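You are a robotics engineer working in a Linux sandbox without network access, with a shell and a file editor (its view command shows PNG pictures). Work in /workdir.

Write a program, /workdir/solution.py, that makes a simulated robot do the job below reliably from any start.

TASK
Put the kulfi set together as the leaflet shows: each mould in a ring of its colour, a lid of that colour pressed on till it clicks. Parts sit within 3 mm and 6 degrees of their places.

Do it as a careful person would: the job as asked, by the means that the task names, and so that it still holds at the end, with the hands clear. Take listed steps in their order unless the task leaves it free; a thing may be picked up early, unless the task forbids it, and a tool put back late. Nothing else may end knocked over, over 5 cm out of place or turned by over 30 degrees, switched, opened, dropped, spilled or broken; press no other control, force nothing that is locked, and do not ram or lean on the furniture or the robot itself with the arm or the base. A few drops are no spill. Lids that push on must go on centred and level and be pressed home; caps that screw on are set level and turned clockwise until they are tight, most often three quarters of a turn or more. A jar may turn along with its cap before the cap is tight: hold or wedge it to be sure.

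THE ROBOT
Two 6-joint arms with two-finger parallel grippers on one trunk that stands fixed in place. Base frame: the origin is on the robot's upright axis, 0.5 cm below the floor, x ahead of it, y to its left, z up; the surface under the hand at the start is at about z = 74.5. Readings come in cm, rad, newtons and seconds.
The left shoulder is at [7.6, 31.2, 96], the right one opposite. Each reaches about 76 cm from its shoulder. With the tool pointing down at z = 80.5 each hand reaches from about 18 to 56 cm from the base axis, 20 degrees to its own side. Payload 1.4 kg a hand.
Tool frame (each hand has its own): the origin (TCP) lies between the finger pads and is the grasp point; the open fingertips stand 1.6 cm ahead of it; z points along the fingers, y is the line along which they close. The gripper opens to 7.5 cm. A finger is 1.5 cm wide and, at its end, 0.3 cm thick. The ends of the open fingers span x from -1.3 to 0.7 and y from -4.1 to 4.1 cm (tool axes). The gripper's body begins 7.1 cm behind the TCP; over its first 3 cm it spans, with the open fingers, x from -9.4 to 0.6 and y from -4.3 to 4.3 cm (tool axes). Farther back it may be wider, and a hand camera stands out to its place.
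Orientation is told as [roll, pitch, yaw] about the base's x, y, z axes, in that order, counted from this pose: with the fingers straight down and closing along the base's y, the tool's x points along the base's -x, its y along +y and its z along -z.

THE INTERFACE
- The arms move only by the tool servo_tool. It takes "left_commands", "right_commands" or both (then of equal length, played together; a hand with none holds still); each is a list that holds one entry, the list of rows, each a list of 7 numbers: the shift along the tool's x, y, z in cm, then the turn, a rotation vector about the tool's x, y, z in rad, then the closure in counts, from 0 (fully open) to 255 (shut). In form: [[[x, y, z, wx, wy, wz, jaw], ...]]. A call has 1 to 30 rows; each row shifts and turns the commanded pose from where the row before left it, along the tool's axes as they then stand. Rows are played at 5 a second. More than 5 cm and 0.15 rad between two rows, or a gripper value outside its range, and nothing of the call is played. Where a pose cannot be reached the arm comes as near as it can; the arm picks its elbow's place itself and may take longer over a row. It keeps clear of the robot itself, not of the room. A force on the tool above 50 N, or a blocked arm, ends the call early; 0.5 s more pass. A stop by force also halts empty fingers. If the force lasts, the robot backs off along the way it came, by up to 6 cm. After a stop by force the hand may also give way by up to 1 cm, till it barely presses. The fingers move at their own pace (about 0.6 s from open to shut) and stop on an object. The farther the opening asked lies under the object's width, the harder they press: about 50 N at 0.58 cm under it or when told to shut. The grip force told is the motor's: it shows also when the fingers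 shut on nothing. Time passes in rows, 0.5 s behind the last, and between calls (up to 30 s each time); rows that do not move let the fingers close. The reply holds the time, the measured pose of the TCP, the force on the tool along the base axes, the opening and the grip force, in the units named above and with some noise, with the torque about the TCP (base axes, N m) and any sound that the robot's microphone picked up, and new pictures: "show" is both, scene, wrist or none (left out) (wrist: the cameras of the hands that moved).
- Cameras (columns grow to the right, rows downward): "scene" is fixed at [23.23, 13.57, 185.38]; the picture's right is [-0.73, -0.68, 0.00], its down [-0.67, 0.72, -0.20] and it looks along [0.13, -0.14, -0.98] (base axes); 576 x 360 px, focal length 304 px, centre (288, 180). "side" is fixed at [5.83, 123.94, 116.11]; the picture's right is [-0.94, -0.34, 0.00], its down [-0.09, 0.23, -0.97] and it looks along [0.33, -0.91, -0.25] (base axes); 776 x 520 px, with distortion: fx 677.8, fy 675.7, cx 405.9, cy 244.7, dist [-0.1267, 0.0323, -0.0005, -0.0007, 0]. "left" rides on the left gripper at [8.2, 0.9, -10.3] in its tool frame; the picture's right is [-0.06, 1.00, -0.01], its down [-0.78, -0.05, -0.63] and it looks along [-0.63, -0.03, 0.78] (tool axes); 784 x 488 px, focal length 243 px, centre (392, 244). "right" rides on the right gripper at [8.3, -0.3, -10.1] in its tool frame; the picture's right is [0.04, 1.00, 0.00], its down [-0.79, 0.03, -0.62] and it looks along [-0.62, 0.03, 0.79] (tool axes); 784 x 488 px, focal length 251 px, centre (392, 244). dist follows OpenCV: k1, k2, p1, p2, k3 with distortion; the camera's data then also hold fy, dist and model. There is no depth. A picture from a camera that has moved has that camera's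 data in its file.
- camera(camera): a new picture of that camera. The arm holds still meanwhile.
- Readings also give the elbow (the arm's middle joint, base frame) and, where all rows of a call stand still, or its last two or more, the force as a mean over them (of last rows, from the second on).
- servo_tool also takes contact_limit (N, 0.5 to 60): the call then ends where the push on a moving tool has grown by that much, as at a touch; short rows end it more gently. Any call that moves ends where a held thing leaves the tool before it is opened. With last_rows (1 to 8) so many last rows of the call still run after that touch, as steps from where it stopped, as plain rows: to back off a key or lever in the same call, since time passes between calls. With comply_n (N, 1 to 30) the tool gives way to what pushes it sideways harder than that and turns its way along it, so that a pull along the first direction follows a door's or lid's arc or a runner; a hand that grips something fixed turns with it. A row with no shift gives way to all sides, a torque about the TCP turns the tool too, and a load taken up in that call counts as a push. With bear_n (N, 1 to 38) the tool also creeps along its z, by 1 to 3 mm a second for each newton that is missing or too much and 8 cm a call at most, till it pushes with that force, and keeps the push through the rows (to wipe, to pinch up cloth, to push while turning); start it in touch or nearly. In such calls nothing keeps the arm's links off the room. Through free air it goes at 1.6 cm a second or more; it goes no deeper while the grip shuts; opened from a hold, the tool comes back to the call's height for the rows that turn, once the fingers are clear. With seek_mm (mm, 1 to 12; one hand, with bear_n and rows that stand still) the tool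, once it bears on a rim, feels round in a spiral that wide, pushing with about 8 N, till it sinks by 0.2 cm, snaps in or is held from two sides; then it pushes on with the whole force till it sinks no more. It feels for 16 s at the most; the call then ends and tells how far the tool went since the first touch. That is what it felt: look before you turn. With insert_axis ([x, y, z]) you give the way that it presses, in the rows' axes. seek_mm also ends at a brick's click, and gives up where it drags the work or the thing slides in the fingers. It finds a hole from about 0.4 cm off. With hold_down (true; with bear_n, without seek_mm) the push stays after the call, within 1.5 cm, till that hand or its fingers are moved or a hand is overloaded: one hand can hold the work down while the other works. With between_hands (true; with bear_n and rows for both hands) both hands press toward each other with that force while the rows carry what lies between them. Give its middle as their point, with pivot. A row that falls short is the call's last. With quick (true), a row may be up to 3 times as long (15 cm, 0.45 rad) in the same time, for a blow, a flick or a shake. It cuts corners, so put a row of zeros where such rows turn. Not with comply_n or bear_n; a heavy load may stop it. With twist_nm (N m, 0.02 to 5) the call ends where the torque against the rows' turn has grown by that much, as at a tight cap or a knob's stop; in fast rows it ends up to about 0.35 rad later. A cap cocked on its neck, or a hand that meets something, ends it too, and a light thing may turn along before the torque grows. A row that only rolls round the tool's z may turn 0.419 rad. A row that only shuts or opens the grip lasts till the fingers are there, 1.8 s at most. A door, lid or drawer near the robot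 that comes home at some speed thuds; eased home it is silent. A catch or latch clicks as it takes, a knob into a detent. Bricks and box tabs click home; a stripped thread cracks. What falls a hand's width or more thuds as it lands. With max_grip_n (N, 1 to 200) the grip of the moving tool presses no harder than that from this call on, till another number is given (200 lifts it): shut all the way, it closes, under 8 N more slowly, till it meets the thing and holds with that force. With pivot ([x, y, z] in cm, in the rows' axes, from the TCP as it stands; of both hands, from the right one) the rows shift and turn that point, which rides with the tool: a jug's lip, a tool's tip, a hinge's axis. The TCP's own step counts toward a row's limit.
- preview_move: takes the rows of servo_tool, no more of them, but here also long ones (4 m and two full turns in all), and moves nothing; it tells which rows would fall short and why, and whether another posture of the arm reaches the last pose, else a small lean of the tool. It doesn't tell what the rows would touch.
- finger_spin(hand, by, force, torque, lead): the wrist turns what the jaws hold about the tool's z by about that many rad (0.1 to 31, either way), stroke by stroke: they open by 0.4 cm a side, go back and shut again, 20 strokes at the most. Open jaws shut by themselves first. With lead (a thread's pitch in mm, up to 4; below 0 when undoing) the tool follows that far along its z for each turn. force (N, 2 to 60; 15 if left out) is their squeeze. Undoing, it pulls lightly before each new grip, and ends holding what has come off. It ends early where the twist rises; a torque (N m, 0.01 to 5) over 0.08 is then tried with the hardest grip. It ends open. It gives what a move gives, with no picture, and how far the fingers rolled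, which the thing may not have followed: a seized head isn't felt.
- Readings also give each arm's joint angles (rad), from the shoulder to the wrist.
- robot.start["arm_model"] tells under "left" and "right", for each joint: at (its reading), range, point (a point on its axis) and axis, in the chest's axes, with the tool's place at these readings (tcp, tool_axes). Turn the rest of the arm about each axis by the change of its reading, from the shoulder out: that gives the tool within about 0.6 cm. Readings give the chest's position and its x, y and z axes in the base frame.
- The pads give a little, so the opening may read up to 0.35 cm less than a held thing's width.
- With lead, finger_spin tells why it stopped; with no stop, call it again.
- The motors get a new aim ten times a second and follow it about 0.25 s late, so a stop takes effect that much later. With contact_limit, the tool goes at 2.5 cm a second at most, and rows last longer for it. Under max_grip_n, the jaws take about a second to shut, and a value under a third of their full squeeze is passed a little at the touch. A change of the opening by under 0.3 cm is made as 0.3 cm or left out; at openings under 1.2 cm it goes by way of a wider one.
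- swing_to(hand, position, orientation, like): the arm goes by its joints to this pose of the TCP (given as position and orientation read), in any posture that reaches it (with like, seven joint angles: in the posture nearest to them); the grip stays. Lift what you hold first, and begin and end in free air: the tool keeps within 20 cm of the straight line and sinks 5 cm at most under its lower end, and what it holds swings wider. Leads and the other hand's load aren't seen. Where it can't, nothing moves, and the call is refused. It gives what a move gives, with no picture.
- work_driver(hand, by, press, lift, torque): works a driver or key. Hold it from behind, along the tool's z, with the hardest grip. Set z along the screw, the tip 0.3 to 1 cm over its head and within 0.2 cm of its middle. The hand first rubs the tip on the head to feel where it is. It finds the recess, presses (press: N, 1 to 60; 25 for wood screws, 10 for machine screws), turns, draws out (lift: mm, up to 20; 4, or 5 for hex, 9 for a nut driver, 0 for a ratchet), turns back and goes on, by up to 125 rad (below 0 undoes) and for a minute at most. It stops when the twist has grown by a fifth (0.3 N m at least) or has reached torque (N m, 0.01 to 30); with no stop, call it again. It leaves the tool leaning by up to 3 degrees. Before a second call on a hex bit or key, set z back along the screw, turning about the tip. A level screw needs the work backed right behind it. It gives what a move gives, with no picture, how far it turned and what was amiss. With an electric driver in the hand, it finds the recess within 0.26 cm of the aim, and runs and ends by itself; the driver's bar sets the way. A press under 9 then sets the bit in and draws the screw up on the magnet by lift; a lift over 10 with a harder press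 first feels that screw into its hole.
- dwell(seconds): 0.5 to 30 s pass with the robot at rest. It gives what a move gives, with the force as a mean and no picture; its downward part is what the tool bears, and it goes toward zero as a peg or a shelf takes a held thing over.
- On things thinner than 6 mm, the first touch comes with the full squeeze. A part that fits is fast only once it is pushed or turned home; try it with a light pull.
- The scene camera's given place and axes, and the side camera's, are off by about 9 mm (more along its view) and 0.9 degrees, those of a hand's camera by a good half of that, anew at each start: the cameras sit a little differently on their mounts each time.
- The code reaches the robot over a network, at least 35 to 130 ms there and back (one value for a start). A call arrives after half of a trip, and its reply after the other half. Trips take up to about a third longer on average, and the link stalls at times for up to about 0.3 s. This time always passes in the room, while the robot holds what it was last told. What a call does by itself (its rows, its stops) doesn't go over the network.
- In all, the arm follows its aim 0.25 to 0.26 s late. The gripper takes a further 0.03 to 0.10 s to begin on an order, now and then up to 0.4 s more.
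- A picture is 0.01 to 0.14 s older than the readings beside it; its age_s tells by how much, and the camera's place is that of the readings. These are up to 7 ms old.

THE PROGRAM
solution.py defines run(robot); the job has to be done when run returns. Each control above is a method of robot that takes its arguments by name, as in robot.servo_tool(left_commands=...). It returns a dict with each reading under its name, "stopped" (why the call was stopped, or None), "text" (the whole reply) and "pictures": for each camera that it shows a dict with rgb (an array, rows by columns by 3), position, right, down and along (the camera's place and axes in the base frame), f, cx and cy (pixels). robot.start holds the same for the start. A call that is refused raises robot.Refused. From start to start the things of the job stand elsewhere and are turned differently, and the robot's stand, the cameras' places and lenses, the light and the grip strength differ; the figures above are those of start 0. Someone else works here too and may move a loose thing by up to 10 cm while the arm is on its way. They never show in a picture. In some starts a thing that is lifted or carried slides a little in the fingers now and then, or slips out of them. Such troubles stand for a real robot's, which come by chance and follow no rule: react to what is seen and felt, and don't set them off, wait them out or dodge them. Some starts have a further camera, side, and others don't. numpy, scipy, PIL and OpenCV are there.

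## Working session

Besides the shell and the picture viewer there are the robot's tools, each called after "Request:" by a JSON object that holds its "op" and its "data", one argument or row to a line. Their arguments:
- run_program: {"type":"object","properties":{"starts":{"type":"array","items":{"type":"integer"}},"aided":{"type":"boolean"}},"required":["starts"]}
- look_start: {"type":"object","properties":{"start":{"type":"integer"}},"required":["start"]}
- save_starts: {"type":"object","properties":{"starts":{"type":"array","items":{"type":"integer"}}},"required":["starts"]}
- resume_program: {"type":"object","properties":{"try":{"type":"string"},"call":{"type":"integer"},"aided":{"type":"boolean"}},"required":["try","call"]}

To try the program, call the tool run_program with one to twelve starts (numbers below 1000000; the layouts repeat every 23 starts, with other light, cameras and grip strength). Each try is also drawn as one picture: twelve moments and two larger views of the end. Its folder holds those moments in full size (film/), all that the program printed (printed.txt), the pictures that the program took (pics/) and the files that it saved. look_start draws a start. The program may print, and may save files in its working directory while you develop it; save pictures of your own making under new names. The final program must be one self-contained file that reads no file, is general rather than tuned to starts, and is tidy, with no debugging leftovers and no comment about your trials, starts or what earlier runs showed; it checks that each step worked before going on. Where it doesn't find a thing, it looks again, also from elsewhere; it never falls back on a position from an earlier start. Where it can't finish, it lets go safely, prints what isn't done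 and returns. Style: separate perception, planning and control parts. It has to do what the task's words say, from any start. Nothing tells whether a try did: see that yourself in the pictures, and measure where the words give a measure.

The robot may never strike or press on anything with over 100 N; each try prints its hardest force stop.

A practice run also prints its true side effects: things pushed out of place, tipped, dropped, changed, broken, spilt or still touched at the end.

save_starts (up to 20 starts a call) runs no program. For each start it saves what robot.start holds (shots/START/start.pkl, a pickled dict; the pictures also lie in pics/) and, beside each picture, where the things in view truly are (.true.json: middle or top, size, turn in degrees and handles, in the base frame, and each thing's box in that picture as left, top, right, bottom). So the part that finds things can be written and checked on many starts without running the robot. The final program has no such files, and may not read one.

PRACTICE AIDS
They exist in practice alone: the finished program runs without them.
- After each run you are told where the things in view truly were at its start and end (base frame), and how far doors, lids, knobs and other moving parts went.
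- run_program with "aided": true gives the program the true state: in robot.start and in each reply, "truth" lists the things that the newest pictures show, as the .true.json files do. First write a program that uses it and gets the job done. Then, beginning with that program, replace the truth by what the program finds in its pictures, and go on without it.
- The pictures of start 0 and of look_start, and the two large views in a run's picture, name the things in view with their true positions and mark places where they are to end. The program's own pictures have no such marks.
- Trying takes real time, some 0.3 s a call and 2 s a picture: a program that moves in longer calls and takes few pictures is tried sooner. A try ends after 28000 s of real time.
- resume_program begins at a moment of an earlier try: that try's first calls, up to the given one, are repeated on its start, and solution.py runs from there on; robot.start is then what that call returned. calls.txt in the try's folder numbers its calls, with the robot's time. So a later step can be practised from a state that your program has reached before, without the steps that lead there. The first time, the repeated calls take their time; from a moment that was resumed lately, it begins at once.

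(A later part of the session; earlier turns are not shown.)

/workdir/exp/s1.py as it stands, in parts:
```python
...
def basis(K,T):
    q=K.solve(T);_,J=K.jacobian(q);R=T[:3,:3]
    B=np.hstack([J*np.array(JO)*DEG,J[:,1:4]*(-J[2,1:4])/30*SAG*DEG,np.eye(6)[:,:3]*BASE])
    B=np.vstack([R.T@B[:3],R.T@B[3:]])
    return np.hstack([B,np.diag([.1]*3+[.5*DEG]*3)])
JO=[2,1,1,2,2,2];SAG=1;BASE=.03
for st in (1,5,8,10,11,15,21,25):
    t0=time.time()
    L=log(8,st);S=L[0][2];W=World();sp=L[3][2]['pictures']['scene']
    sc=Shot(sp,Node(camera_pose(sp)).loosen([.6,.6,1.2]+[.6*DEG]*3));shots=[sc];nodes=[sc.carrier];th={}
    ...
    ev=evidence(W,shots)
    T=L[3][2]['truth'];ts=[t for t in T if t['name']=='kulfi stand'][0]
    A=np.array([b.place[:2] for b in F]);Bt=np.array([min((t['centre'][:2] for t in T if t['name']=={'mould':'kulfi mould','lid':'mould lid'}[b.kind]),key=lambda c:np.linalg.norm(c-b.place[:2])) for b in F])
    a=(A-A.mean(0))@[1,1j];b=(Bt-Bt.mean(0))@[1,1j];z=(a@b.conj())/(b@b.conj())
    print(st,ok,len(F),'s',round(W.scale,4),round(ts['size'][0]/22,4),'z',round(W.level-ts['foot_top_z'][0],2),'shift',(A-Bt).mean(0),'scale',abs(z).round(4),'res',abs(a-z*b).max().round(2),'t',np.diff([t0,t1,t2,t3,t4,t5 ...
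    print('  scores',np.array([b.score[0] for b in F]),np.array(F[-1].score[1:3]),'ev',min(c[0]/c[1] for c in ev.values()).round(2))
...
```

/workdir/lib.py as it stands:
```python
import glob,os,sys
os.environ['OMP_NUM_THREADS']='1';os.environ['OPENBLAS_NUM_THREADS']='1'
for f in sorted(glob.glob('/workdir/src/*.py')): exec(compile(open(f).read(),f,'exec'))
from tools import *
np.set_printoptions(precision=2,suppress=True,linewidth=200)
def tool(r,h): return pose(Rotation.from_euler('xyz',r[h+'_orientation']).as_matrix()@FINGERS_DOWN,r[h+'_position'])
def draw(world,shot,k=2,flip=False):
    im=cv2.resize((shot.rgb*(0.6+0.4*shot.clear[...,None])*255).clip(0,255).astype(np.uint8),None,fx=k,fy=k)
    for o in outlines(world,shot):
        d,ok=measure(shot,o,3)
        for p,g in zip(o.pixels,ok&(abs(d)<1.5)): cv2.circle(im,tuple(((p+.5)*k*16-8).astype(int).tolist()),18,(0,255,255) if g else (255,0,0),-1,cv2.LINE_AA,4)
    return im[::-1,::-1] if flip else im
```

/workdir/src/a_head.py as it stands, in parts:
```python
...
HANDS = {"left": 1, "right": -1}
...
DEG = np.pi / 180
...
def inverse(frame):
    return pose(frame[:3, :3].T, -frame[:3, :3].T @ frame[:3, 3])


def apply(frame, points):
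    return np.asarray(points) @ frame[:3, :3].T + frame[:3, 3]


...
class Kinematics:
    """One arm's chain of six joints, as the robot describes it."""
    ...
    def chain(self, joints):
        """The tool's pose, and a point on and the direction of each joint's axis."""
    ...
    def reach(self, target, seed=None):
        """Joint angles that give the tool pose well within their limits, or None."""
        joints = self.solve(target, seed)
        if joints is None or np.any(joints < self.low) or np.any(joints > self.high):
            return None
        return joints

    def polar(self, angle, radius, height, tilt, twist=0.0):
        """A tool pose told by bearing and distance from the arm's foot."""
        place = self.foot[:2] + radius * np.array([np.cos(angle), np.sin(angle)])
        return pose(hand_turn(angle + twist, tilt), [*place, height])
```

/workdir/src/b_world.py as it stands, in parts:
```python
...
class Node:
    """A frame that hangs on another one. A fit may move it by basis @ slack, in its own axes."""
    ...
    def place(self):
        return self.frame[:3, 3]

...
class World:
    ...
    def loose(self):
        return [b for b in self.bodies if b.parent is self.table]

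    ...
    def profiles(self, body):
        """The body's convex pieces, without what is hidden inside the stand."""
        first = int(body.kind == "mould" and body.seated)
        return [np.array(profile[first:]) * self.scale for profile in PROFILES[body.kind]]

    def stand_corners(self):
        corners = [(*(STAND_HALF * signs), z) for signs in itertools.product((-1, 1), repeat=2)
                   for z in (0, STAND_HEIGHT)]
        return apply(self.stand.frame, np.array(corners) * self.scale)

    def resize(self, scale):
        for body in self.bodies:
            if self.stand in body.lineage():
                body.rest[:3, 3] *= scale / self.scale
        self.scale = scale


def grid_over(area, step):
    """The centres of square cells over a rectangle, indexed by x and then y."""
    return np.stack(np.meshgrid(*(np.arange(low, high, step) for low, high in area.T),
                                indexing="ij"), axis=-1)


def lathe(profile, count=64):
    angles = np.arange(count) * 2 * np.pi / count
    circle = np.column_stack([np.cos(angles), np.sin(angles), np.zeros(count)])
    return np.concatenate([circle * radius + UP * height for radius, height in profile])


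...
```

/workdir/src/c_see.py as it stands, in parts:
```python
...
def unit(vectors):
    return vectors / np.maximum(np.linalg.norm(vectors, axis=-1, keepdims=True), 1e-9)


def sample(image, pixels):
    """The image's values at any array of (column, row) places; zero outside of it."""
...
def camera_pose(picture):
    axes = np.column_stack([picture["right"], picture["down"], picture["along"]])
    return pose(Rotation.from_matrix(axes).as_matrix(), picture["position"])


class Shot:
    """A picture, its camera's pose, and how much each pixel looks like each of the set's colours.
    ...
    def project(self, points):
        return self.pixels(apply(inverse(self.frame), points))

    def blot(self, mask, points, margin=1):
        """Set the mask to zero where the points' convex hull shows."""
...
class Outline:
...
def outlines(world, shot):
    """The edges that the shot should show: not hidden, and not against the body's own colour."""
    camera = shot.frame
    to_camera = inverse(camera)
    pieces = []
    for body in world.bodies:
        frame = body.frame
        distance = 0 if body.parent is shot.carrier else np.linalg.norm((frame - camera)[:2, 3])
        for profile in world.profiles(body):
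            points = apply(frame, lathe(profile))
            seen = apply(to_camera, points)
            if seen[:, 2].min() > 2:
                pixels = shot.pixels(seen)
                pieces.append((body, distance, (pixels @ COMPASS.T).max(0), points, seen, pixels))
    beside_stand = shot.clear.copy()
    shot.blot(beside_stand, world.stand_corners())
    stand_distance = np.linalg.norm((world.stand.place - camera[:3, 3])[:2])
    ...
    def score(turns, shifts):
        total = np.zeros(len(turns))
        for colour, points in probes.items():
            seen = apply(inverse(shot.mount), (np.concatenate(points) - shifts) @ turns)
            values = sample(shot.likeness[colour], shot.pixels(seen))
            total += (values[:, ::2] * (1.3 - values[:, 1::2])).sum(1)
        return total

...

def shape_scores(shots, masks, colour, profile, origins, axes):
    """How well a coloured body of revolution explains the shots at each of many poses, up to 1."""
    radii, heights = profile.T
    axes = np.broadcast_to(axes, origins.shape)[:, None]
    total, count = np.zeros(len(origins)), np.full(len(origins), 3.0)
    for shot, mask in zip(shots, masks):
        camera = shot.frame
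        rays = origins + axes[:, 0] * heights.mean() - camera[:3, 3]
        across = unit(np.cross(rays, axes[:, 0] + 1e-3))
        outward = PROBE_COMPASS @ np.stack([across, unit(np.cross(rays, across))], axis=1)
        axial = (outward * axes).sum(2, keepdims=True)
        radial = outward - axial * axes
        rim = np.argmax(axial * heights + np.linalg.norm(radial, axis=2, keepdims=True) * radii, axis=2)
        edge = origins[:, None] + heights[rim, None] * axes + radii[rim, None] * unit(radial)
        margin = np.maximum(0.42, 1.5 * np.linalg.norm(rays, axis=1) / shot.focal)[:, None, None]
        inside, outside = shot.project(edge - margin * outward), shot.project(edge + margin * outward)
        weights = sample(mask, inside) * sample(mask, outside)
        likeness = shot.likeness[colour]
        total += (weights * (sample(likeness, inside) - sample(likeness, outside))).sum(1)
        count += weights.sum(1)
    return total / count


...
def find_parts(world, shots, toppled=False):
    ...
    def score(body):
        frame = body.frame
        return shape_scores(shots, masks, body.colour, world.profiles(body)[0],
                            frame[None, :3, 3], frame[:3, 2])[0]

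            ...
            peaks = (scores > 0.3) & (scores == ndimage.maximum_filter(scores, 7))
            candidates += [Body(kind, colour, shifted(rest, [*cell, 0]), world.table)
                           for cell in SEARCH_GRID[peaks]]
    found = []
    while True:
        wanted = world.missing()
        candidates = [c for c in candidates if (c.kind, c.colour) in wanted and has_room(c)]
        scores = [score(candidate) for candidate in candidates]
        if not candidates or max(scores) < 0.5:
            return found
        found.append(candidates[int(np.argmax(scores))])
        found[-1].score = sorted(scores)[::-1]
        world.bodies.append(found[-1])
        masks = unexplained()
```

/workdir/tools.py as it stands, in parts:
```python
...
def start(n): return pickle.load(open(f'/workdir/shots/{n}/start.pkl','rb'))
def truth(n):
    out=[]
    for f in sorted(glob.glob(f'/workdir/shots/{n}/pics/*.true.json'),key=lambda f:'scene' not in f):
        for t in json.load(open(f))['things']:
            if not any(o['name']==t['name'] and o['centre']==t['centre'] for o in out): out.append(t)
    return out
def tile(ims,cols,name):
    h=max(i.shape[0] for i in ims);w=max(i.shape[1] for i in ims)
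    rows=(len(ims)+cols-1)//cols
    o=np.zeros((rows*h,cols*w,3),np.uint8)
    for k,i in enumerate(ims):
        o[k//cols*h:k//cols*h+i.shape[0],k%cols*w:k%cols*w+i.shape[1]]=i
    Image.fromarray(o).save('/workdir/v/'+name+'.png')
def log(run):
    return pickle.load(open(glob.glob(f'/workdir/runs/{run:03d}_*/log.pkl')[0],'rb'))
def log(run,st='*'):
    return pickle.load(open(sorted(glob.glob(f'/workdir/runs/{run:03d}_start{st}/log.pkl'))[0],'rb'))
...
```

View /workdir/v/a.png

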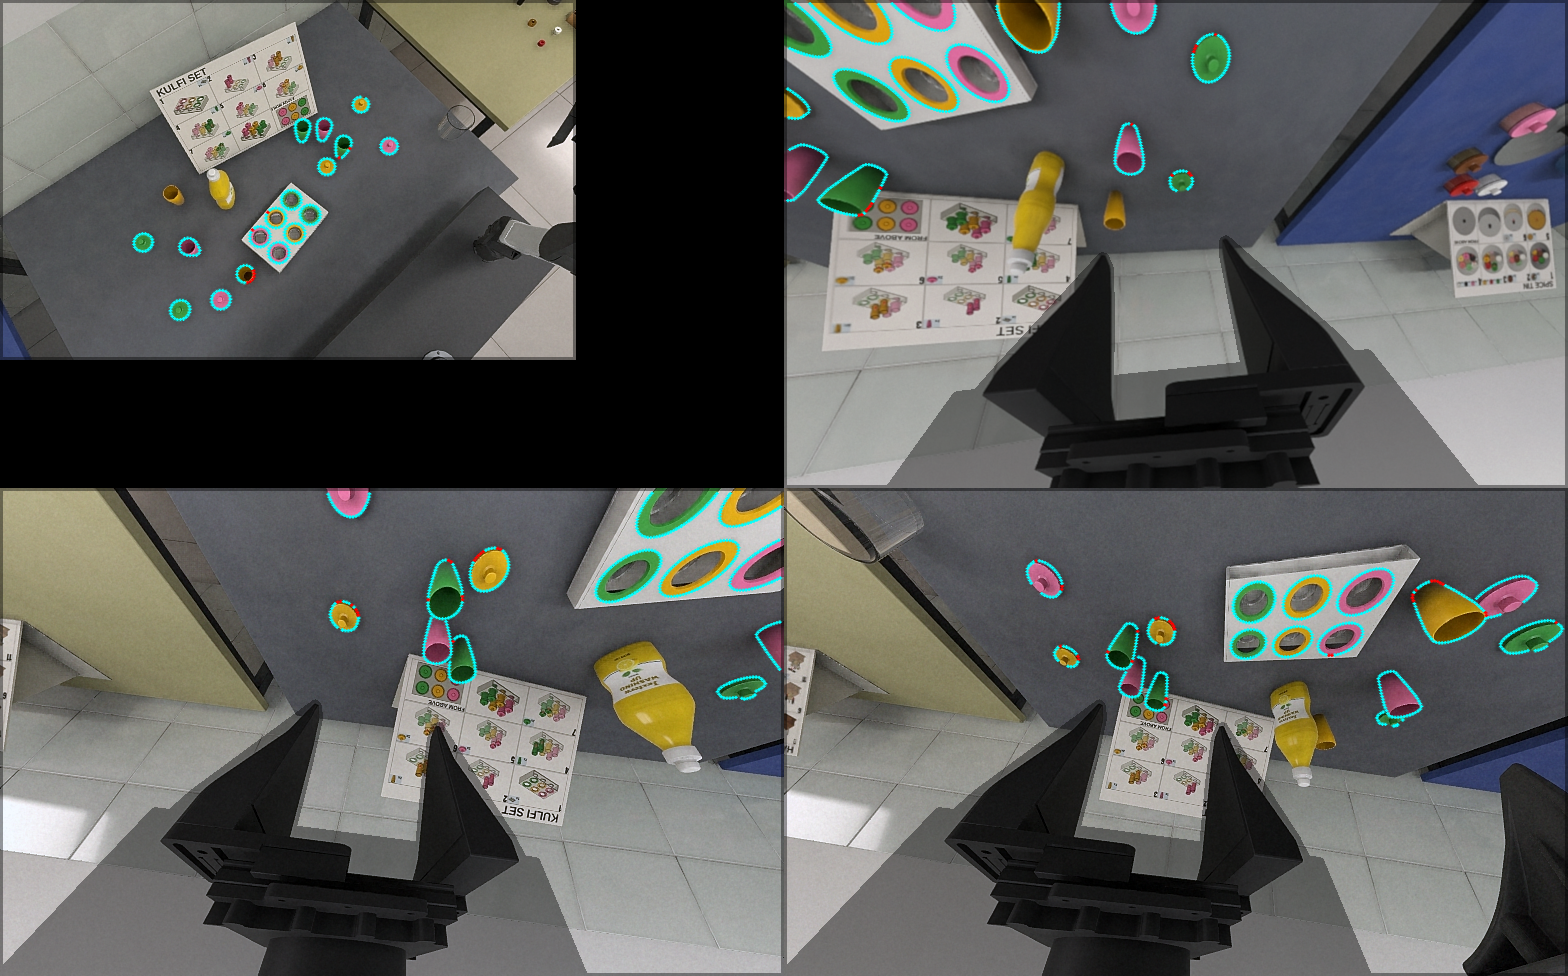

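```bash
cd /workdir && python - <<'E'
s=open('exp/s1.py').read()
s=s.replace("np.diag([.1]*3+[.5*DEG]*3)","np.diag([MT]*3+[MR*DEG]*3)").replace("JO=[2,1,1,2,2,2];SAG=1;BASE=.03","exec(sys.argv[1]);OUT=[]")
i=s.index("    print(st,ok")
s=s[:i]+'''    Jt=np.array([s.carrier.slack for s in shots[1:]])
    OUT.append([(W.scale/(ts['size'][0]/22)-1)*100,W.level-ts['foot_top_z'][0],*(A-Bt).mean(0),(abs(z)-1)*100,np.angle(z)/DEG,(Jt**2).sum(),(sc.carrier.slack**2).sum(),sum((t**2).sum() for t in th.values())])
    TH=globals().get('TH',[])+list(th.values())
print(sys.argv[1]);print(np.mean(OUT,0),np.std(OUT,0));print(np.mean(TH,0));print(np.std(TH,0))
'''
open('exp/s1.py','w').write(s)
E
(python exp/s1.py "JO=[.5,.5,.5,.5,.5,.5];SAG=1;BASE=.3;MT=.3;MR=2"; python exp/s1.py "JO=[1,1,1,2,2,2];SAG=1;BASE=.03;MT=.6;MR=1")>o1 & (python exp/s1.py "JO=[1,1,1,2,2,2];SAG=1;BASE=.8;MT=.1;MR=.5";python exp/s1.py "JO=[1,1.5,1.5,2,2,2];SAG=1;BASE=.5;MT=.5;MR=1.5")>o2; wait; cat o1 o2
```

```text
JO=[.5,.5,.5,.5,.5,.5];SAG=1;BASE=.3;MT=.3;MR=2
[-0.68 -0.    0.17 -0.1  -0.3  -0.08 15.98  3.97 26.95] [ 0.47  0.4   0.24  0.26  0.51  0.24  2.06  1.28 13.01]
[-0.27  0.4   0.11  0.04  0.52  0.02 -0.04 -0.08 -0.13  0.02  0.05  0.04  0.46  0.23 -0.06  0.02 -0.21  0.41]
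[0.65 0.53 0.79 1.53 2.16 0.19 0.19 1.03 0.21 0.81 0.47 0.61 0.99 0.42 0.39 0.11 0.13 0.59]
JO=[1,1,1,2,2,2];SAG=1;BASE=.03;MT=.6;MR=1
[-0.55 -0.01  0.09 -0.05 -0.16 -0.14 11.5   4.95  7.67] [0.45 0.21 0.47 0.39 0.35 0.55 1.3  1.35 2.14]
[-0.16  0.39  0.04  0.05  0.13 -0.05 -0.13 -0.23 -0.12  0.    0.01  0.01  0.43  0.17 -0.14  0.01 -0.41  0.17]
[0.65 0.38 0.33 0.76 0.67 0.62 0.24 0.4  0.15 0.1  0.03 0.02 0.65 0.34 0.3  0.12 0.27 0.26]
JO=[1,1,1,2,2,2];SAG=1;BASE=.8;MT=.1;MR=.5
[-0.8   0.22  0.24  0.01 -0.42 -0.08 11.97  3.07  8.81] [0.38 0.2  0.33 0.29 0.32 0.31 2.38 1.02 1.97]
[-0.12  0.24  0.02  0.07  0.16 -0.05 -0.09 -0.18 -0.09  0.04  0.16  0.12  0.23  0.09 -0.07 -0.01 -0.74  0.07]
[0.45 0.35 0.33 0.83 0.68 0.73 0.24 0.33 0.17 0.82 0.41 0.26 0.17 0.14 0.08 0.23 0.47 0.18]
JO=[1,1.5,1.5,2,2,2];SAG=1;BASE=.5;MT=.5;MR=1.5
[-0.59  0.06  0.13 -0.01 -0.2  -0.11  9.93  3.52  7.47] [0.41 0.23 0.38 0.27 0.35 0.33 1.7  1.11 2.32]
[-0.17  0.29  0.03  0.05  0.14 -0.03 -0.16 -0.23 -0.09  0.04  0.07  0.12  0.45  0.19 -0.16  0.   -0.29  0.2 ]
[0.49 0.28 0.37 0.74 0.68 0.5  0.26 0.31 0.13 0.8  0.3  0.22 0.39 0.29 0.24 0.08 0.19 0.32]
```

```bash
cd /workdir && cat > exp/m1.py <<'E'
import sys; sys.path[:0]=['/workdir']
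from lib import *
ims=[]
G=grid_over(np.array([[10,-75],[95,75.]]),.42)
for n in range(32):
    S=start(n);p=S['pictures']['scene'];s=Shot(p,Node(camera_pose(p)))
    im=sample(p['rgb'],s.project(np.dstack([G,0*G[...,0]+74.3])))[::-1,::-1].copy()
    for t in truth(n):
        if t['name'] not in('kulfi mould','mould lid','kulfi stand'):
            x,y=t['centre'][:2];c=(int((75-y)/.42),int((95-x)/.42))
            cv2.circle(im,c,int(max(t['size'][:2])/.84),(255,0,0),1);cv2.putText(im,'%d'%t['size'][2],(c[0]-8,c[1]+4),0,.4,(0,255,255))
    cv2.putText(im,str(n),(3,14),0,.5,(255,255,255),2);ims.append(im)
tile(ims,4,'a')
E
python exp/m1.py
```

```text
(no output)
```

View /workdir/v/a.png

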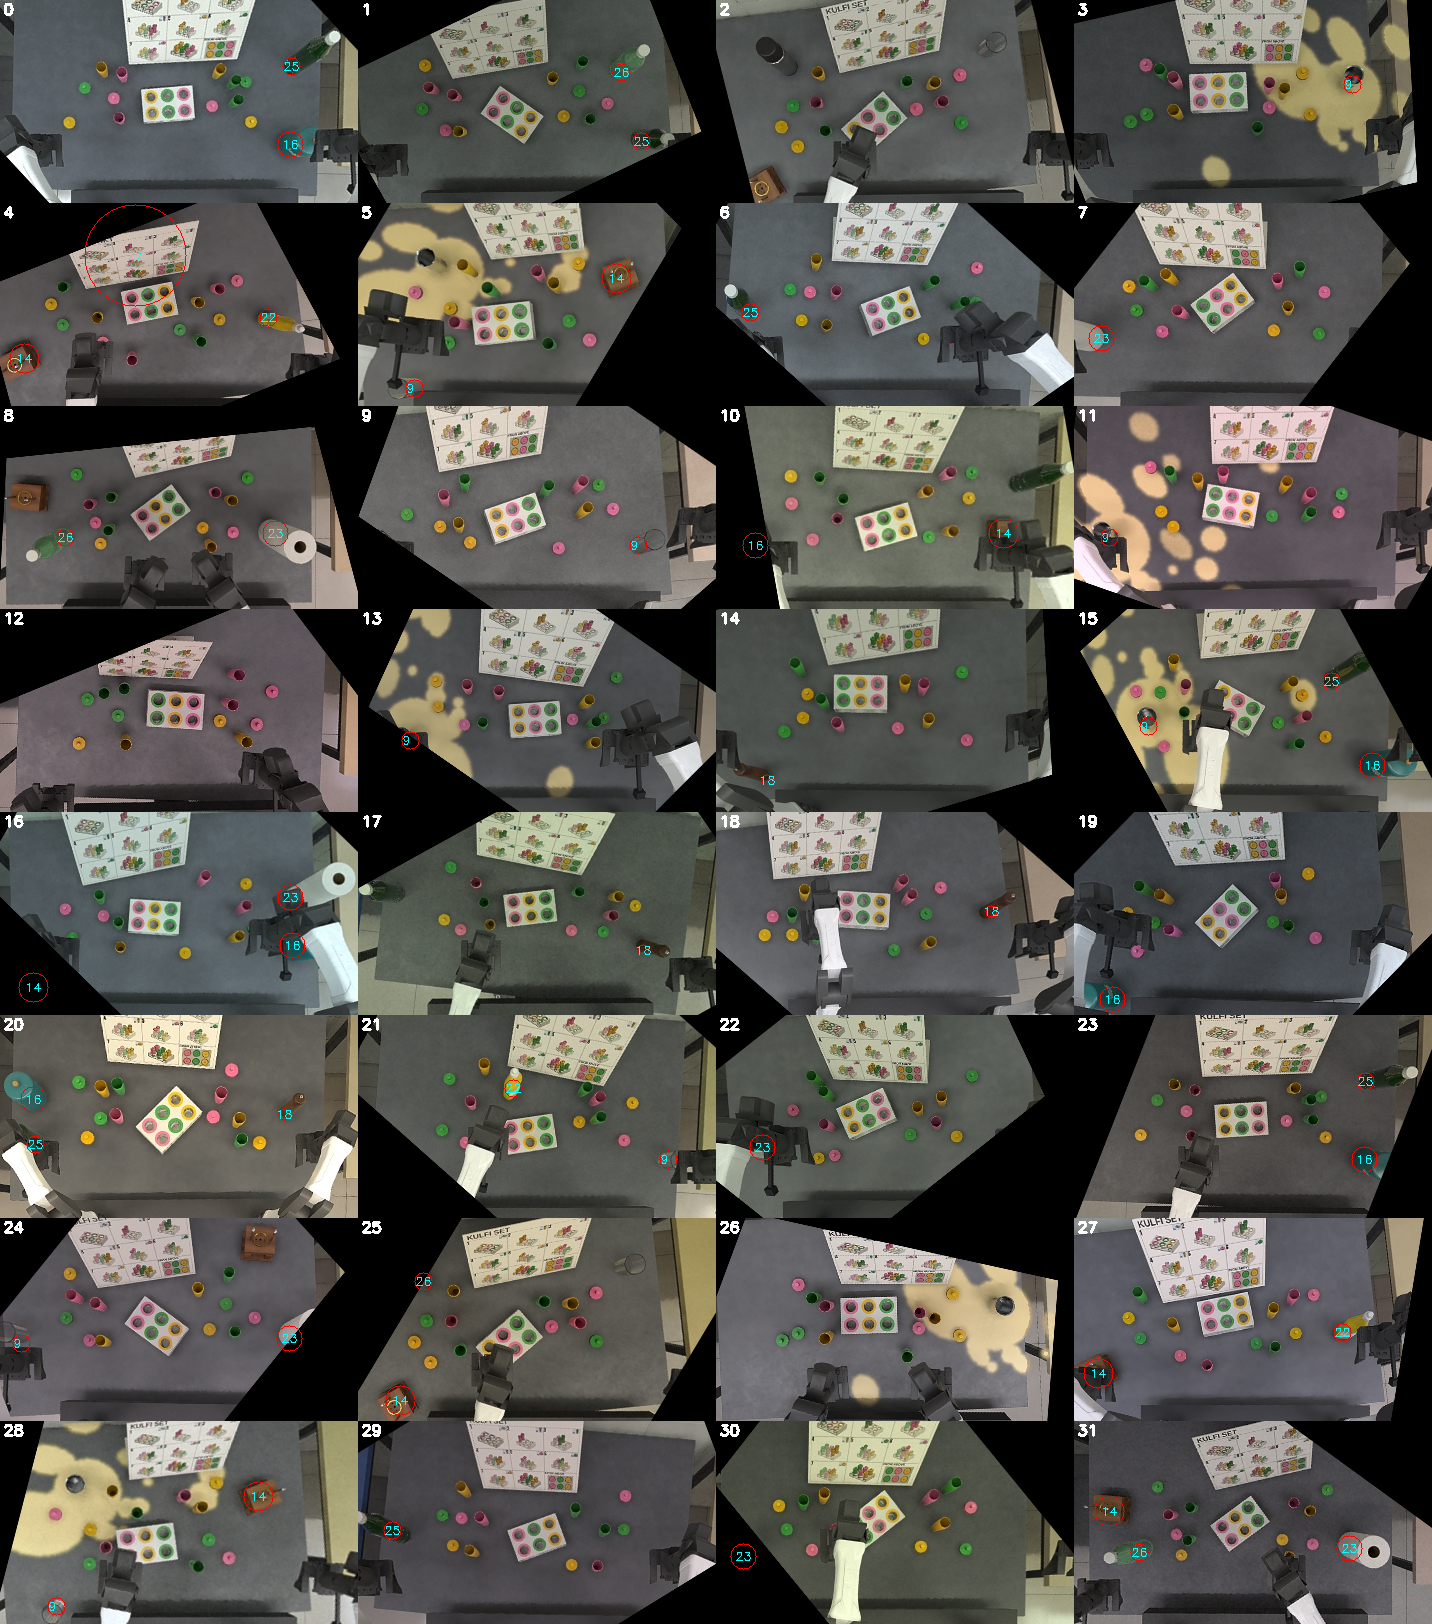

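```bash
cd /workdir && cat >> src/c_see.py <<'E'


class Clutter:
    """The room taken by other things: what no camera could see the bare table through."""

    AREA = np.array([[0.0, -80.0], [100.0, 80.0]])
    TALLEST = 28
    TRUNK = (17.5, 47.0, 90.0)

    def __init__(self, world, shots):
        cells = grid_over(self.AREA, 1.0)
        heights = np.arange(2, self.TALLEST + 1, 2)
        points = np.stack([np.dstack([cells, np.full(cells.shape[:2], world.level + height)])
                           for height in heights], axis=2)
        free, seen = 0, 0
        for shot in shots:
            pixels = shot.project(points)
            free = free + sample(self.bare_table(world, shot), pixels)
            seen = seen + sample(shot.clear, pixels)
        empty = (free > 1.5) | ((free > 0.5) & (seen < 2.5))
        self.heights = 2.0 * (np.cumsum(empty, axis=2) < 2).sum(2) * (empty[..., :3].sum(2) < 2)
        from_stand = abs(apply(inverse(world.stand.frame), points[:, :, 0])[..., :2])
        self.heights[(from_stand < STAND_HALF * world.scale + 3).all(2)] = 0
        for body in world.loose():
            self.heights[np.linalg.norm(cells - body.place[:2], axis=2) < 5] = 0
        self.heights = ndimage.grey_opening(self.heights, size=3)
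        front, side, top = self.TRUNK
        self.heights[(cells[..., 0] < front) & (abs(cells[..., 1]) < side)] = top - world.level
        taken = np.arange(45) < self.heights[..., None]
        self.distance = ndimage.distance_transform_edt(~taken) - ndimage.distance_transform_edt(taken)
        self.origin = np.array([*self.AREA[0], world.level])

    @staticmethod
    def bare_table(world, shot):
        """The pixels that show the table top, plain or with a pale stain on it."""
        soft = cv2.GaussianBlur(shot.rgb, (0, 0), 1.2)
        shade = np.log(soft + 0.02)
        front = grid_over(np.array([[26.0, -45.0], [70.0, 50.0]]), 1.5).reshape(-1, 2)
        pixels = shot.project(np.column_stack([front, np.full(len(front), world.level)]))
        shades = sample(shade, pixels)[sample(shot.clear, pixels) > 0.99]
        shades = shades[np.ptp(shades, axis=1) < 0.25]
        if len(shades) < 50:
            return np.zeros_like(shot.clear)
        shades = shades[shades.mean(1) < np.percentile(shades.mean(1), 25) + 0.4]
        shade -= np.median(shades, axis=0)
        plain = (np.ptp(shade, axis=2) < 0.14) & (abs(shade.mean(2)) < 0.36)
        hue, saturation, _ = cv2.split(cv2.cvtColor(soft, cv2.COLOR_RGB2HSV))
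        stained = ((abs(hue - 44) < 12) & (saturation < 0.52) & (shade.mean(2) > 0.1)
                   & (saturation > 0.3 * shade.mean(2)))
        return cv2.erode((plain | stained).astype(np.float32), np.ones((3, 3))) * shot.clear

    def clearance(self, points):
        return ndimage.map_coordinates(self.distance, np.moveaxis(points - self.origin, -1, 0),
                                       order=1, mode="nearest")
E
python - <<'E'
s=open('/workdir/exp/s1.py').read()
i=s.index("    Jt=np")
s=s[:i]+'''    C=Clutter(W,shots);im=cv2.resize(cv2.applyColorMap((C.heights*9).astype(np.uint8),cv2.COLORMAP_TURBO)[::-1,::-1,::-1],None,fx=3,fy=3,interpolation=0)
    for t in truth(st):
        x,y=t['centre'][:2];c=(int((79.5-y)*3),int((99.5-x)*3))
        cv2.circle(im,c,int(min(t['size'][:2])*1.5),(255,255,255),1)
        if t['name'] not in('kulfi mould','mould lid'):cv2.putText(im,'%d'%t['size'][2],(c[0]-8,c[1]+4),0,.4,(255,255,255))
    OUT.append(im)
tile(OUT,3,'a')
'''
open('/workdir/exp/s2.py','w').write(s)
E
python exp/s2.py "JO=[1,1.5,1.5,2,2,2];SAG=1;BASE=.5;MT=.5;MR=1.5"; python - <<'E'
import sys; sys.path[:0]=['/workdir']
from lib import *
S=start(0);K=Kinematics(S,'left');print(K.low,K.high)
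T=K.polar(0,45,85,20*DEG);q=K.reach(T);print(q);print(apply(inverse(T),K.chain(q)[1]))
for z in(105,108,111,114):
    print(z,[(t,[r for r in range(14,64,2) if K.reach(K.polar(0,r,z,t*DEG)) is not None][::100]+[r for r in range(64,14,-2) if K.reach(K.polar(0,r,z,t*DEG)) is not None][:1]) for t in(10,20,30,40,50)])
for z in(77,82,90,96):
    print(z,[(t,[r for r in range(14,74,1) if K.reach(K.polar(0,r,z,t*DEG)) is not None][::100]+[r for r in range(74,14,-1) if K.reach(K.polar(0,r,z,t*DEG)) is not None][:1]) for t in(0,10,20,30,40,50)])
print(np.array([[start(n)[h+'_position'] for h in HANDS] for n in range(32)]).reshape(32,6).T)
E
```

```text
[-2.5  -1.46  0.42 -1.46  0.11 -1.98] [2.94 1.98 2.97 1.46 3.03 1.98]
[-0.    0.61  1.54  0.64  1.57 -0.  ]
[[ 39.93   0.   -21.87]
 [ 36.65   0.   -25.03]
 [ 15.    -0.   -40.15]
 [ -4.4   -0.   -24.03]
 [ -8.35   0.01 -16.63]
 [ -4.4    0.   -13.1 ]]
105 [(10, [22, 30]), (20, [14, 42]), (30, [14, 50]), (40, [14, 54]), (50, [14, 60])]
108 [(10, []), (20, [20, 38]), (30, [14, 46]), (40, [14, 52]), (50, [14, 58])]
111 [(10, []), (20, []), (30, [18, 42]), (40, [14, 50]), (50, [14, 56])]
114 [(10, []), (20, []), (30, [26, 34]), (40, [16, 46]), (50, [14, 52])]
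77 [(0, [14, 48]), (10, [14, 52]), (20, [16, 57]), (30, [20, 61]), (40, [25, 65]), (50, [29, 69])]
82 [(0, [14, 48]), (10, [14, 52]), (20, [14, 56]), (30, [16, 60]), (40, [22, 64]), (50, [27, 68])]
90 [(0, [14, 44]), (10, [14, 49]), (20, [14, 54]), (30, [14, 58]), (40, [14, 63]), (50, [15, 67])]
96 [(0, [14, 38]), (10, [14, 46]), (20, [14, 51]), (30, [14, 56]), (40, [14, 60]), (50, [14, 65])]
[[ 25.58  26.37  28.04  24.74  35.29  30.36  23.25  23.33  31.12  20.76  28.56  22.48  27.87  28.09  21.92  30.93  27.62  33.51  35.44  33.41  25.42  34.44  29.28  34.01  26.38  34.32  32.67  17.96
   31.2   23.13  33.38  25.34]
 [ 47.    46.47  18.59  48.15  31.82  25.14  50.09  49.53  11.81  50.75  42.19  50.17  44.14  43.93  50.96  24.88  44.55  20.82  31.97  33.27  47.55  19.43  26.76  20.1   46.23  19.8   21.57  52.67
   24.51  49.71  25.77  47.69]
 [ 97.27  96.62 102.46  97.47  96.88 102.3   96.41  99.63  96.72  97.    97.44  96.83  99.25  96.42 102.04  96.45 100.09  96.8   96.76  97.56  97.77  96.78 101.51  97.39  96.59  97.49  97.85  96.81
  102.56 100.36  96.54  99.33]
 [ 26.86  25.98  29.04  27.28  30.89  30.2   26.1   28.41  31.86  29.81  30.75  28.89  34.31  27.62  29.53  29.19  34.02  27.9   29.72  30.05  27.33  26.43  29.52  27.16  26.28  29.1   31.73  30.8
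   30.21  28.59  28.71  31.79]
 [-45.42 -46.45 -41.82 -44.41 -37.1  -39.11  -7.82 -42.89  -9.87 -40.39 -24.76 -41.74 -19.5  -18.72 -41.26 -41.8  -20.27 -44.15 -40.05 -39.86 -45.25 -46.26 -40.71 -45.45 -46.45 -41.85 -10.02 -37.15
  -39.37 -42.48 -43.05 -10.32]
 [ 97.21 101.53  97.2   97.43  96.66  97.29 101.79  96.25  96.77  98.91 100.98  96.73  96.64 102.56  97.47  96.22  96.6  101.77  96.67  97.23  97.68  99.01  96.87  99.72  96.7   97.21  97.81  96.67
   97.2   96.22 101.42  96.77]]
```

View /workdir/v/a.png

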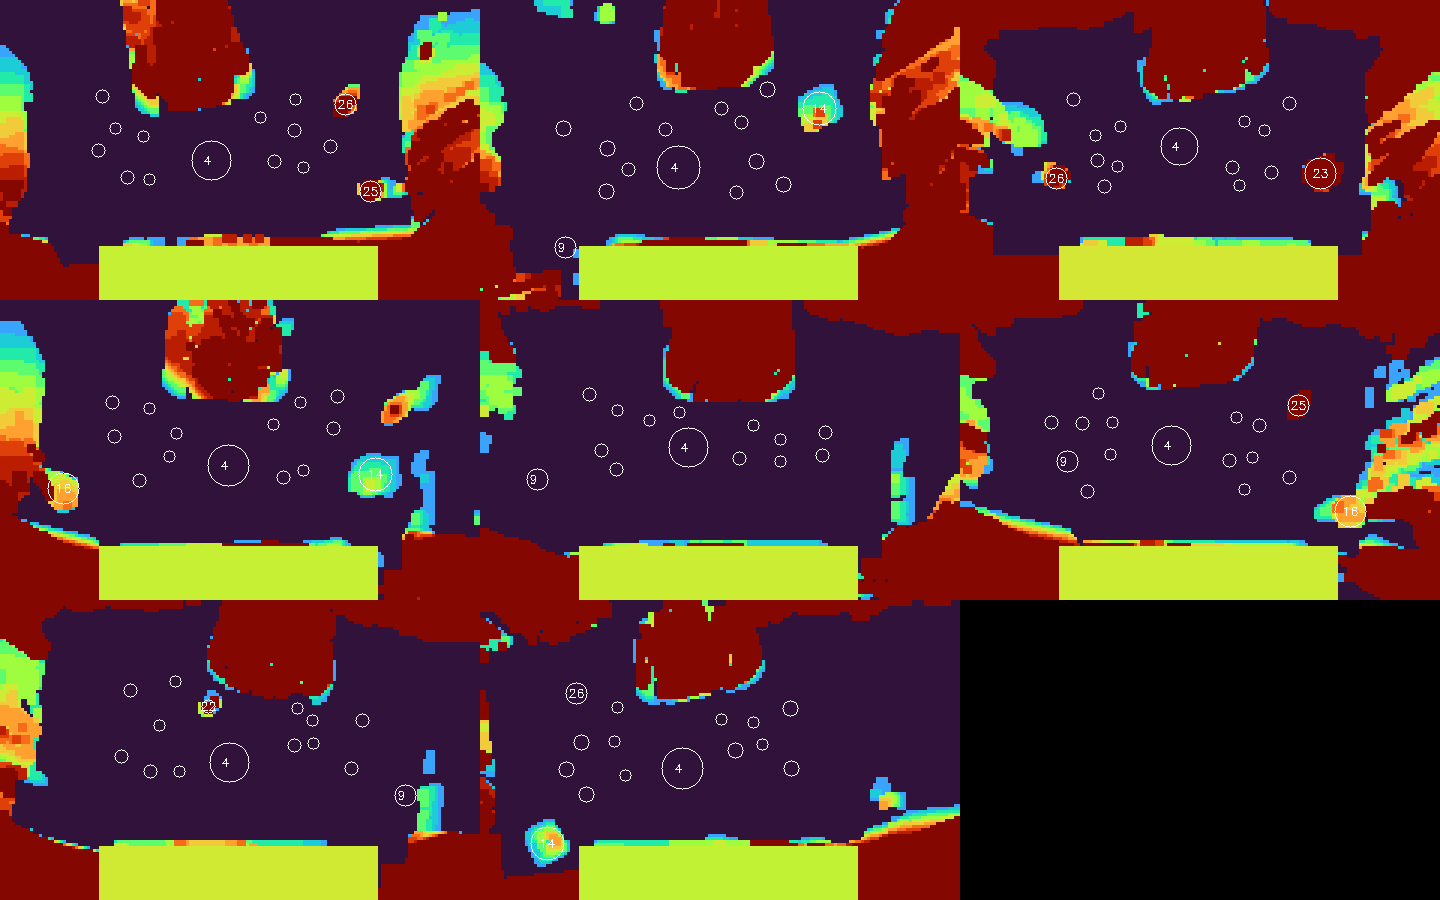

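```bash
cd /workdir && python - <<'E'
s=open('/workdir/exp/s2.py').read()
i=s.index("    C=Clutter")
s=s[:i]+'''    OUT.append((st,W,shots))
pickle.dump(OUT,open('/tmp/cal.pkl','wb'))
'''
open('/workdir/exp/s3.py','w').write(s)
E
python exp/s3.py "JO=[1,1.5,1.5,2,2,2];SAG=1;BASE=.5;MT=.5;MR=1.5"; cat > exp/s4.py <<'E'
import sys; sys.path[:0]=['/workdir']
from lib import *
ims=[]
for st,W,shots in pickle.load(open('/tmp/cal.pkl','rb')):
    for t in truth(st):
        if (st,int(t['size'][2])) in((25,26),(15,9),(11,9),(8,26)):
            print(st,t)
            A=[];B=[]
            for s in shots:
                c=s.project(np.array(t['centre']));g=grid_over(np.array([c-55,c+54.9]),.7).transpose(1,0,2)
                A.append((sample(s.rgb,g)*300).clip(0,255).astype(np.uint8));B.append((A[-1]*(1-sample(Clutter.bare_table(W,s),g)[...,None]*[0,1,1])).astype(np.uint8))
            ims+=A+B
tile(ims,9,'a')
E
python exp/s4.py
```

```text
8 {'name': 'water bottle', 'centre': [39.9, 47.5, 87.1], 'size': [7.8, 7.8, 26.7], 'yaw': 122.0, 'tilt': 0, 'foot_top_z': [73.8, 100.5], 'box': [455, 171, 534, 222]}
11 {'name': 'steel tumbler', 'centre': [39.6, 60.3, 78.8], 'size': [7.6, 7.4, 9.3], 'yaw': -133.0, 'tilt': 0, 'foot_top_z': [74.1, 83.4], 'box': [0, 76, 323, 360]}
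15 {'name': 'steel tumbler', 'centre': [45.8, 43.8, 78.2], 'size': [7.6, 7.4, 9.3], 'yaw': 8.0, 'tilt': 0, 'foot_top_z': [73.5, 82.9], 'box': [0, 64, 344, 360]}
25 {'name': 'vacuum flask', 'centre': [68.4, 47.4, 87.7], 'size': [7.6, 7.6, 26.5], 'yaw': -175.0, 'tilt': 0, 'foot_top_z': [74.5, 101.0], 'box': [287, 347, 315, 360]}
```

View /workdir/v/a.png

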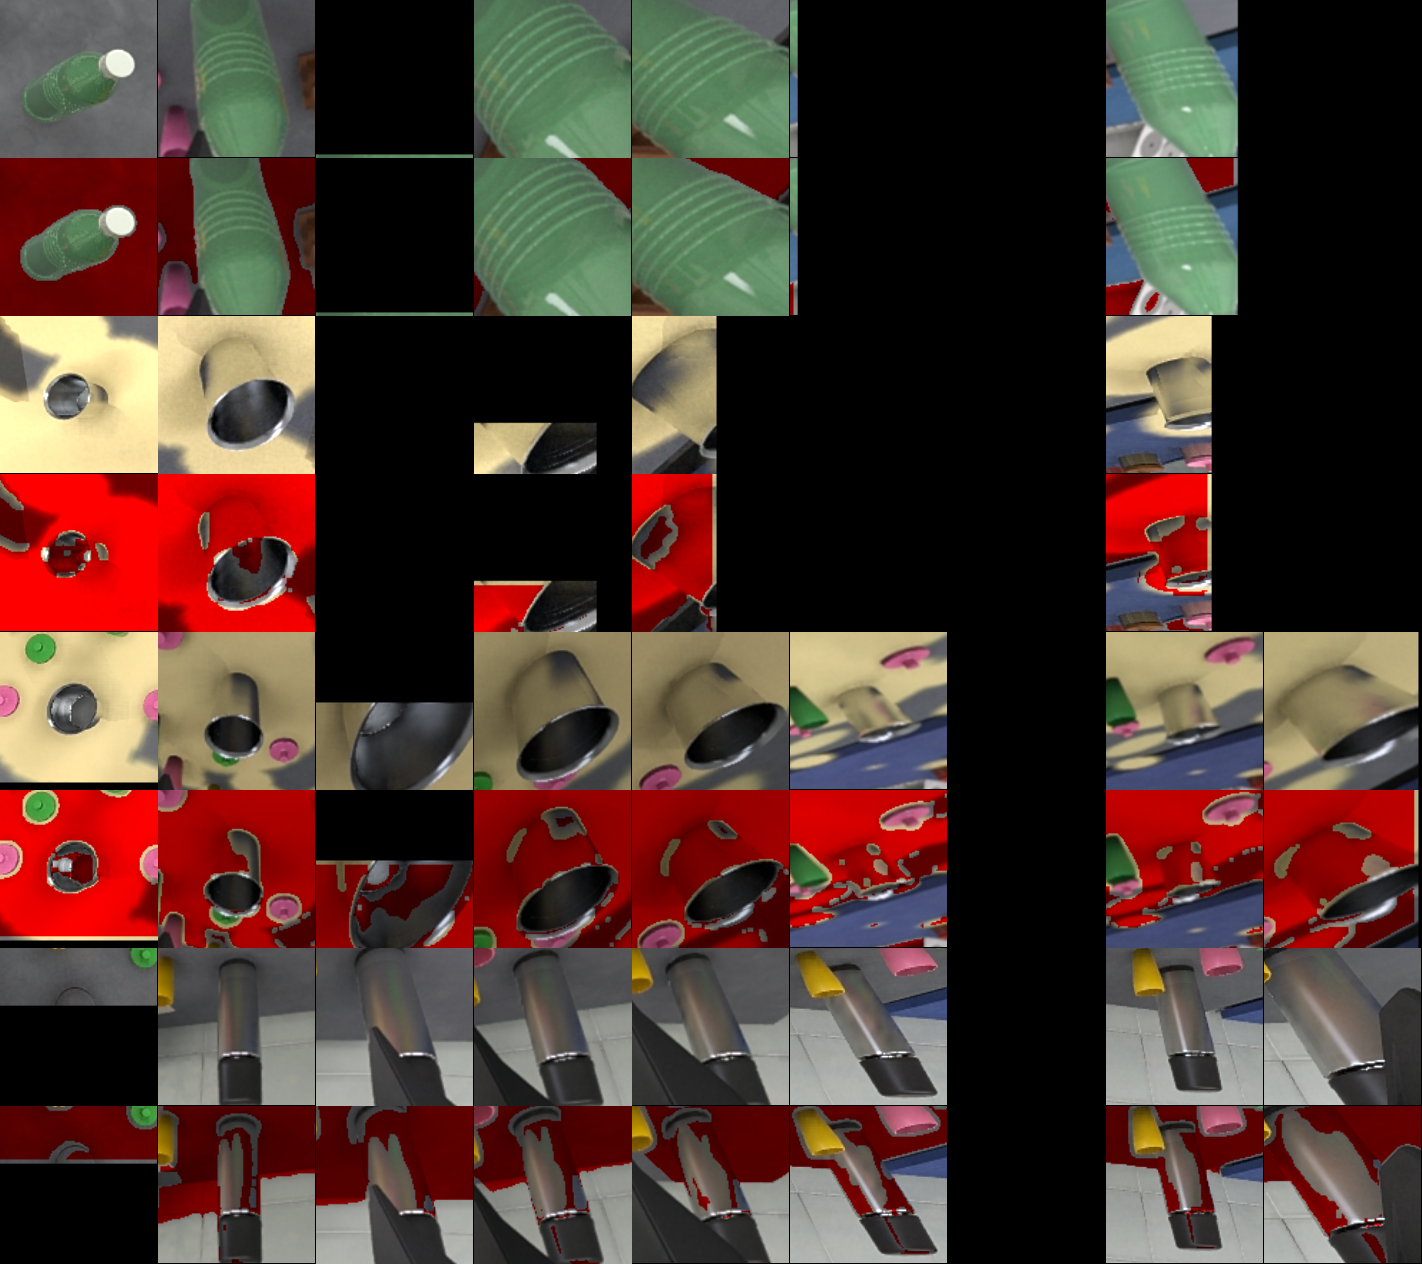

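```bash
cd /workdir && python - <<'E'
p='/workdir/src/c_see.py';s=open(p).read()
i=s.index("class Clutter")
s=s[:i]+'''class Clutter:
    """The room taken by other things: what the cameras could not see the bare table through."""

    AREA = np.array([[0.0, -80.0], [100.0, 80.0]])
    LAYER, LOW, TALLEST = 2, 10, 28
    TRUNK = (17.5, 47.0, 90.0)

    def __init__(self, world, overhead, sidelong):
        cells = grid_over(self.AREA, 1.0)
        layers = np.arange(self.LAYER, self.TALLEST + 1, self.LAYER)
        points = np.stack([np.dstack([cells, np.full(cells.shape[:2], world.level + height)])
                           for height in layers], axis=2)
        free, seen = [], []
        for shot in (overhead, *sidelong):
            unknown = np.ones_like(shot.clear)
            blot_bodies(world, shot, unknown, margin=5)
            shot.blot(unknown, world.stand_corners(), margin=6)
            bare, pixels = self.bare_table(world, shot, unknown), shot.project(points)
            telling = shot.clear if shot is overhead else shot.clear * unknown
            free.append(sample(bare * telling, pixels))
            seen.append(sample(telling, pixels))
        empty = (sum(free) > 0.55 * sum(seen)) | (free[0] > 0.5) & (sum(free) > 0.3 * sum(seen))
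        rooted = self.LAYER * (np.cumsum(empty, axis=2) < 2).sum(2) * (empty[..., :3].sum(2) < 2)
        low = (layers * (~empty & (free[0] < 0.5)))[..., layers <= self.LOW].max(2)
        self.heights = np.maximum(rooted, low).astype(float)
        from_stand = abs(apply(inverse(world.stand.frame), points[:, :, 0])[..., :2])
        self.heights[(from_stand < STAND_HALF * world.scale + 2).all(2)] = 0
        for body in world.loose():
            self.heights[np.linalg.norm(cells - body.place[:2], axis=2) < 4] = 0
        self.heights = ndimage.grey_opening(self.heights, size=3)
        front, side, top = self.TRUNK
        self.heights[(cells[..., 0] < front + 5) & (abs(cells[..., 1]) < side - 8)] = 0
        self.heights[(cells[..., 0] < front) & (abs(cells[..., 1]) < side)] = top - world.level
        taken = np.arange(45) < self.heights[..., None]
        self.distance = ndimage.distance_transform_edt(~taken) - ndimage.distance_transform_edt(taken)
        self.origin = np.array([*self.AREA[0], world.level])

    @staticmethod
    def bare_table(world, shot, unknown):
        """The pixels that show smooth stretches of the table top, plain or with a pale stain."""
        soft = cv2.GaussianBlur(shot.rgb, (0, 0), 1.0)
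        shade = np.log(soft + 0.02)
        front = grid_over(np.array([[26.0, -45.0], [70.0, 50.0]]), 1.5).reshape(-1, 2)
        pixels = shot.project(np.column_stack([front, np.full(len(front), world.level)]))
        shades = sample(shade, pixels)[sample(shot.clear * unknown, pixels) > 0.99]
        shades = shades[np.ptp(shades, axis=1) < 0.25]
        if len(shades) < 50:
            return np.zeros_like(shot.clear)
        shades = shades[shades.mean(1) < np.percentile(shades.mean(1), 25) + 0.4]
        shade -= np.median(shades, axis=0)
        grey = shade.mean(2)
        smooth = abs(grey - cv2.GaussianBlur(grey, (0, 0), 2)) < 0.04
        plain = (np.ptp(shade, axis=2) < 0.14) & (abs(grey) < 0.36)
        hue, saturation, _ = cv2.split(cv2.cvtColor(soft, cv2.COLOR_RGB2HSV))
        stained = (abs(hue - 44) < 12) & (saturation < 0.52) & (grey > 0.1) & (saturation > 0.3 * grey)
        bare = (plain & (smooth | ndimage.binary_dilation(stained, iterations=5))) | stained
        labels, _ = ndimage.label(ndimage.binary_opening(bare | (unknown == 0), iterations=3))
        return ((labels > 0) & (np.bincount(labels.ravel()) > 1500)[labels]).astype(np.float32)

    def clearance(self, points):
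        return ndimage.map_coordinates(self.distance, np.moveaxis(points - self.origin, -1, 0),
                                       order=1, mode="nearest")
'''
s=s.replace('''            for body in world.bodies:
                for profile in world.profiles(body):
                    shot.blot(mask, apply(body.frame, lathe(profile, 16)), margin=0)
''','''            blot_bodies(world, shot, mask, margin=0)
''')
s=s.replace('''def shape_scores(''','''def blot_bodies(world, shot, mask, margin):
    for body in world.bodies:
        for profile in world.profiles(body):
            shot.blot(mask, apply(body.frame, lathe(profile, 16)), margin)


def shape_scores(''')
s=s.replace('''        margin = np.maximum(0.42, 1.5 * np.linalg.norm(rays, axis=1) / shot.focal)[:, None, None]
''','''        pixel_size = np.linalg.norm(rays, axis=1, keepdims=True) / shot.focal
        margin = np.maximum(0.42, 1.5 * pixel_size)[:, None]
''').replace("weights = sample(mask, inside) * sample(mask, outside)","weights = sample(mask, inside) * sample(mask, outside) * abs(unit(rays)[:, 2:])")
s=s.replace("np.full(len(origins), 3.0)","np.full(len(origins), 2.0)").replace("max(scores) < 0.5","max(scores) < 0.42")
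open(p,'w').write(s)
E
python exp/s3.py "JO=[1,1.5,1.5,2,2,2];SAG=1;BASE=.5;MT=.5;MR=1.5"; cat > exp/s5.py <<'E'
import sys; sys.path[:0]=['/workdir']
from lib import *
OUT=[]
for st,W,shots in pickle.load(open('/tmp/cal.pkl','rb')):
    print(st,np.array([b.score[0] for b in W.loose()]),W.loose()[-1].score[1:3])
    C=Clutter(W,shots[0],shots[1:]);im=cv2.resize(cv2.applyColorMap((C.heights*9).astype(np.uint8),cv2.COLORMAP_TURBO)[::-1,::-1,::-1],None,fx=3,fy=3,interpolation=0)
    for t in truth(st):
        x,y=t['centre'][:2];c=(int((79.5-y)*3),int((99.5-x)*3))
        cv2.circle(im,c,int(min(t['size'][:2])*1.5),(255,255,255),1)
        if t['name'] not in('kulfi mould','mould lid'):cv2.putText(im,'%d'%t['size'][2],(c[0]-8,c[1]+4),0,.4,(255,255,255))
    OUT.append(im)
tile(OUT,3,'a')
E
time python exp/s5.py
```

```text
1 [0.96 0.93 0.89 0.87 0.9  0.84 0.83 0.83 0.8  0.77 0.71 0.71] []
5 [0.93 0.93 0.93 0.9  0.88 0.87 0.93 0.79 0.78 0.77 0.8  0.7 ] []
8 [0.93 0.93 0.91 0.9  0.89 0.89 0.82 0.8  0.75 0.69 0.69 0.83] []
10 [0.88 0.85 0.85 0.84 0.83 0.83 0.82 0.78 0.78 0.73 0.61 0.6 ] []
11 [0.95 0.95 0.93 0.94 0.92 0.91 0.9  0.9  0.81 0.81 0.8  0.79] []
15 [0.94 0.91 0.91 0.93 0.9  0.89 0.79 0.78 0.77 0.76 0.76 0.61] []
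21 [0.96 0.92 0.89 0.88 0.87 0.87 0.95 0.88 0.82 0.82 0.77 0.58] [np.float64(0.33217057216528123)]
25 [0.94 0.93 0.92 0.92 0.94 0.9  0.9  0.88 0.89 0.87 0.83 0.83] []
real	0m5.658s
user	0m5.379s
sys	0m0.385s
```

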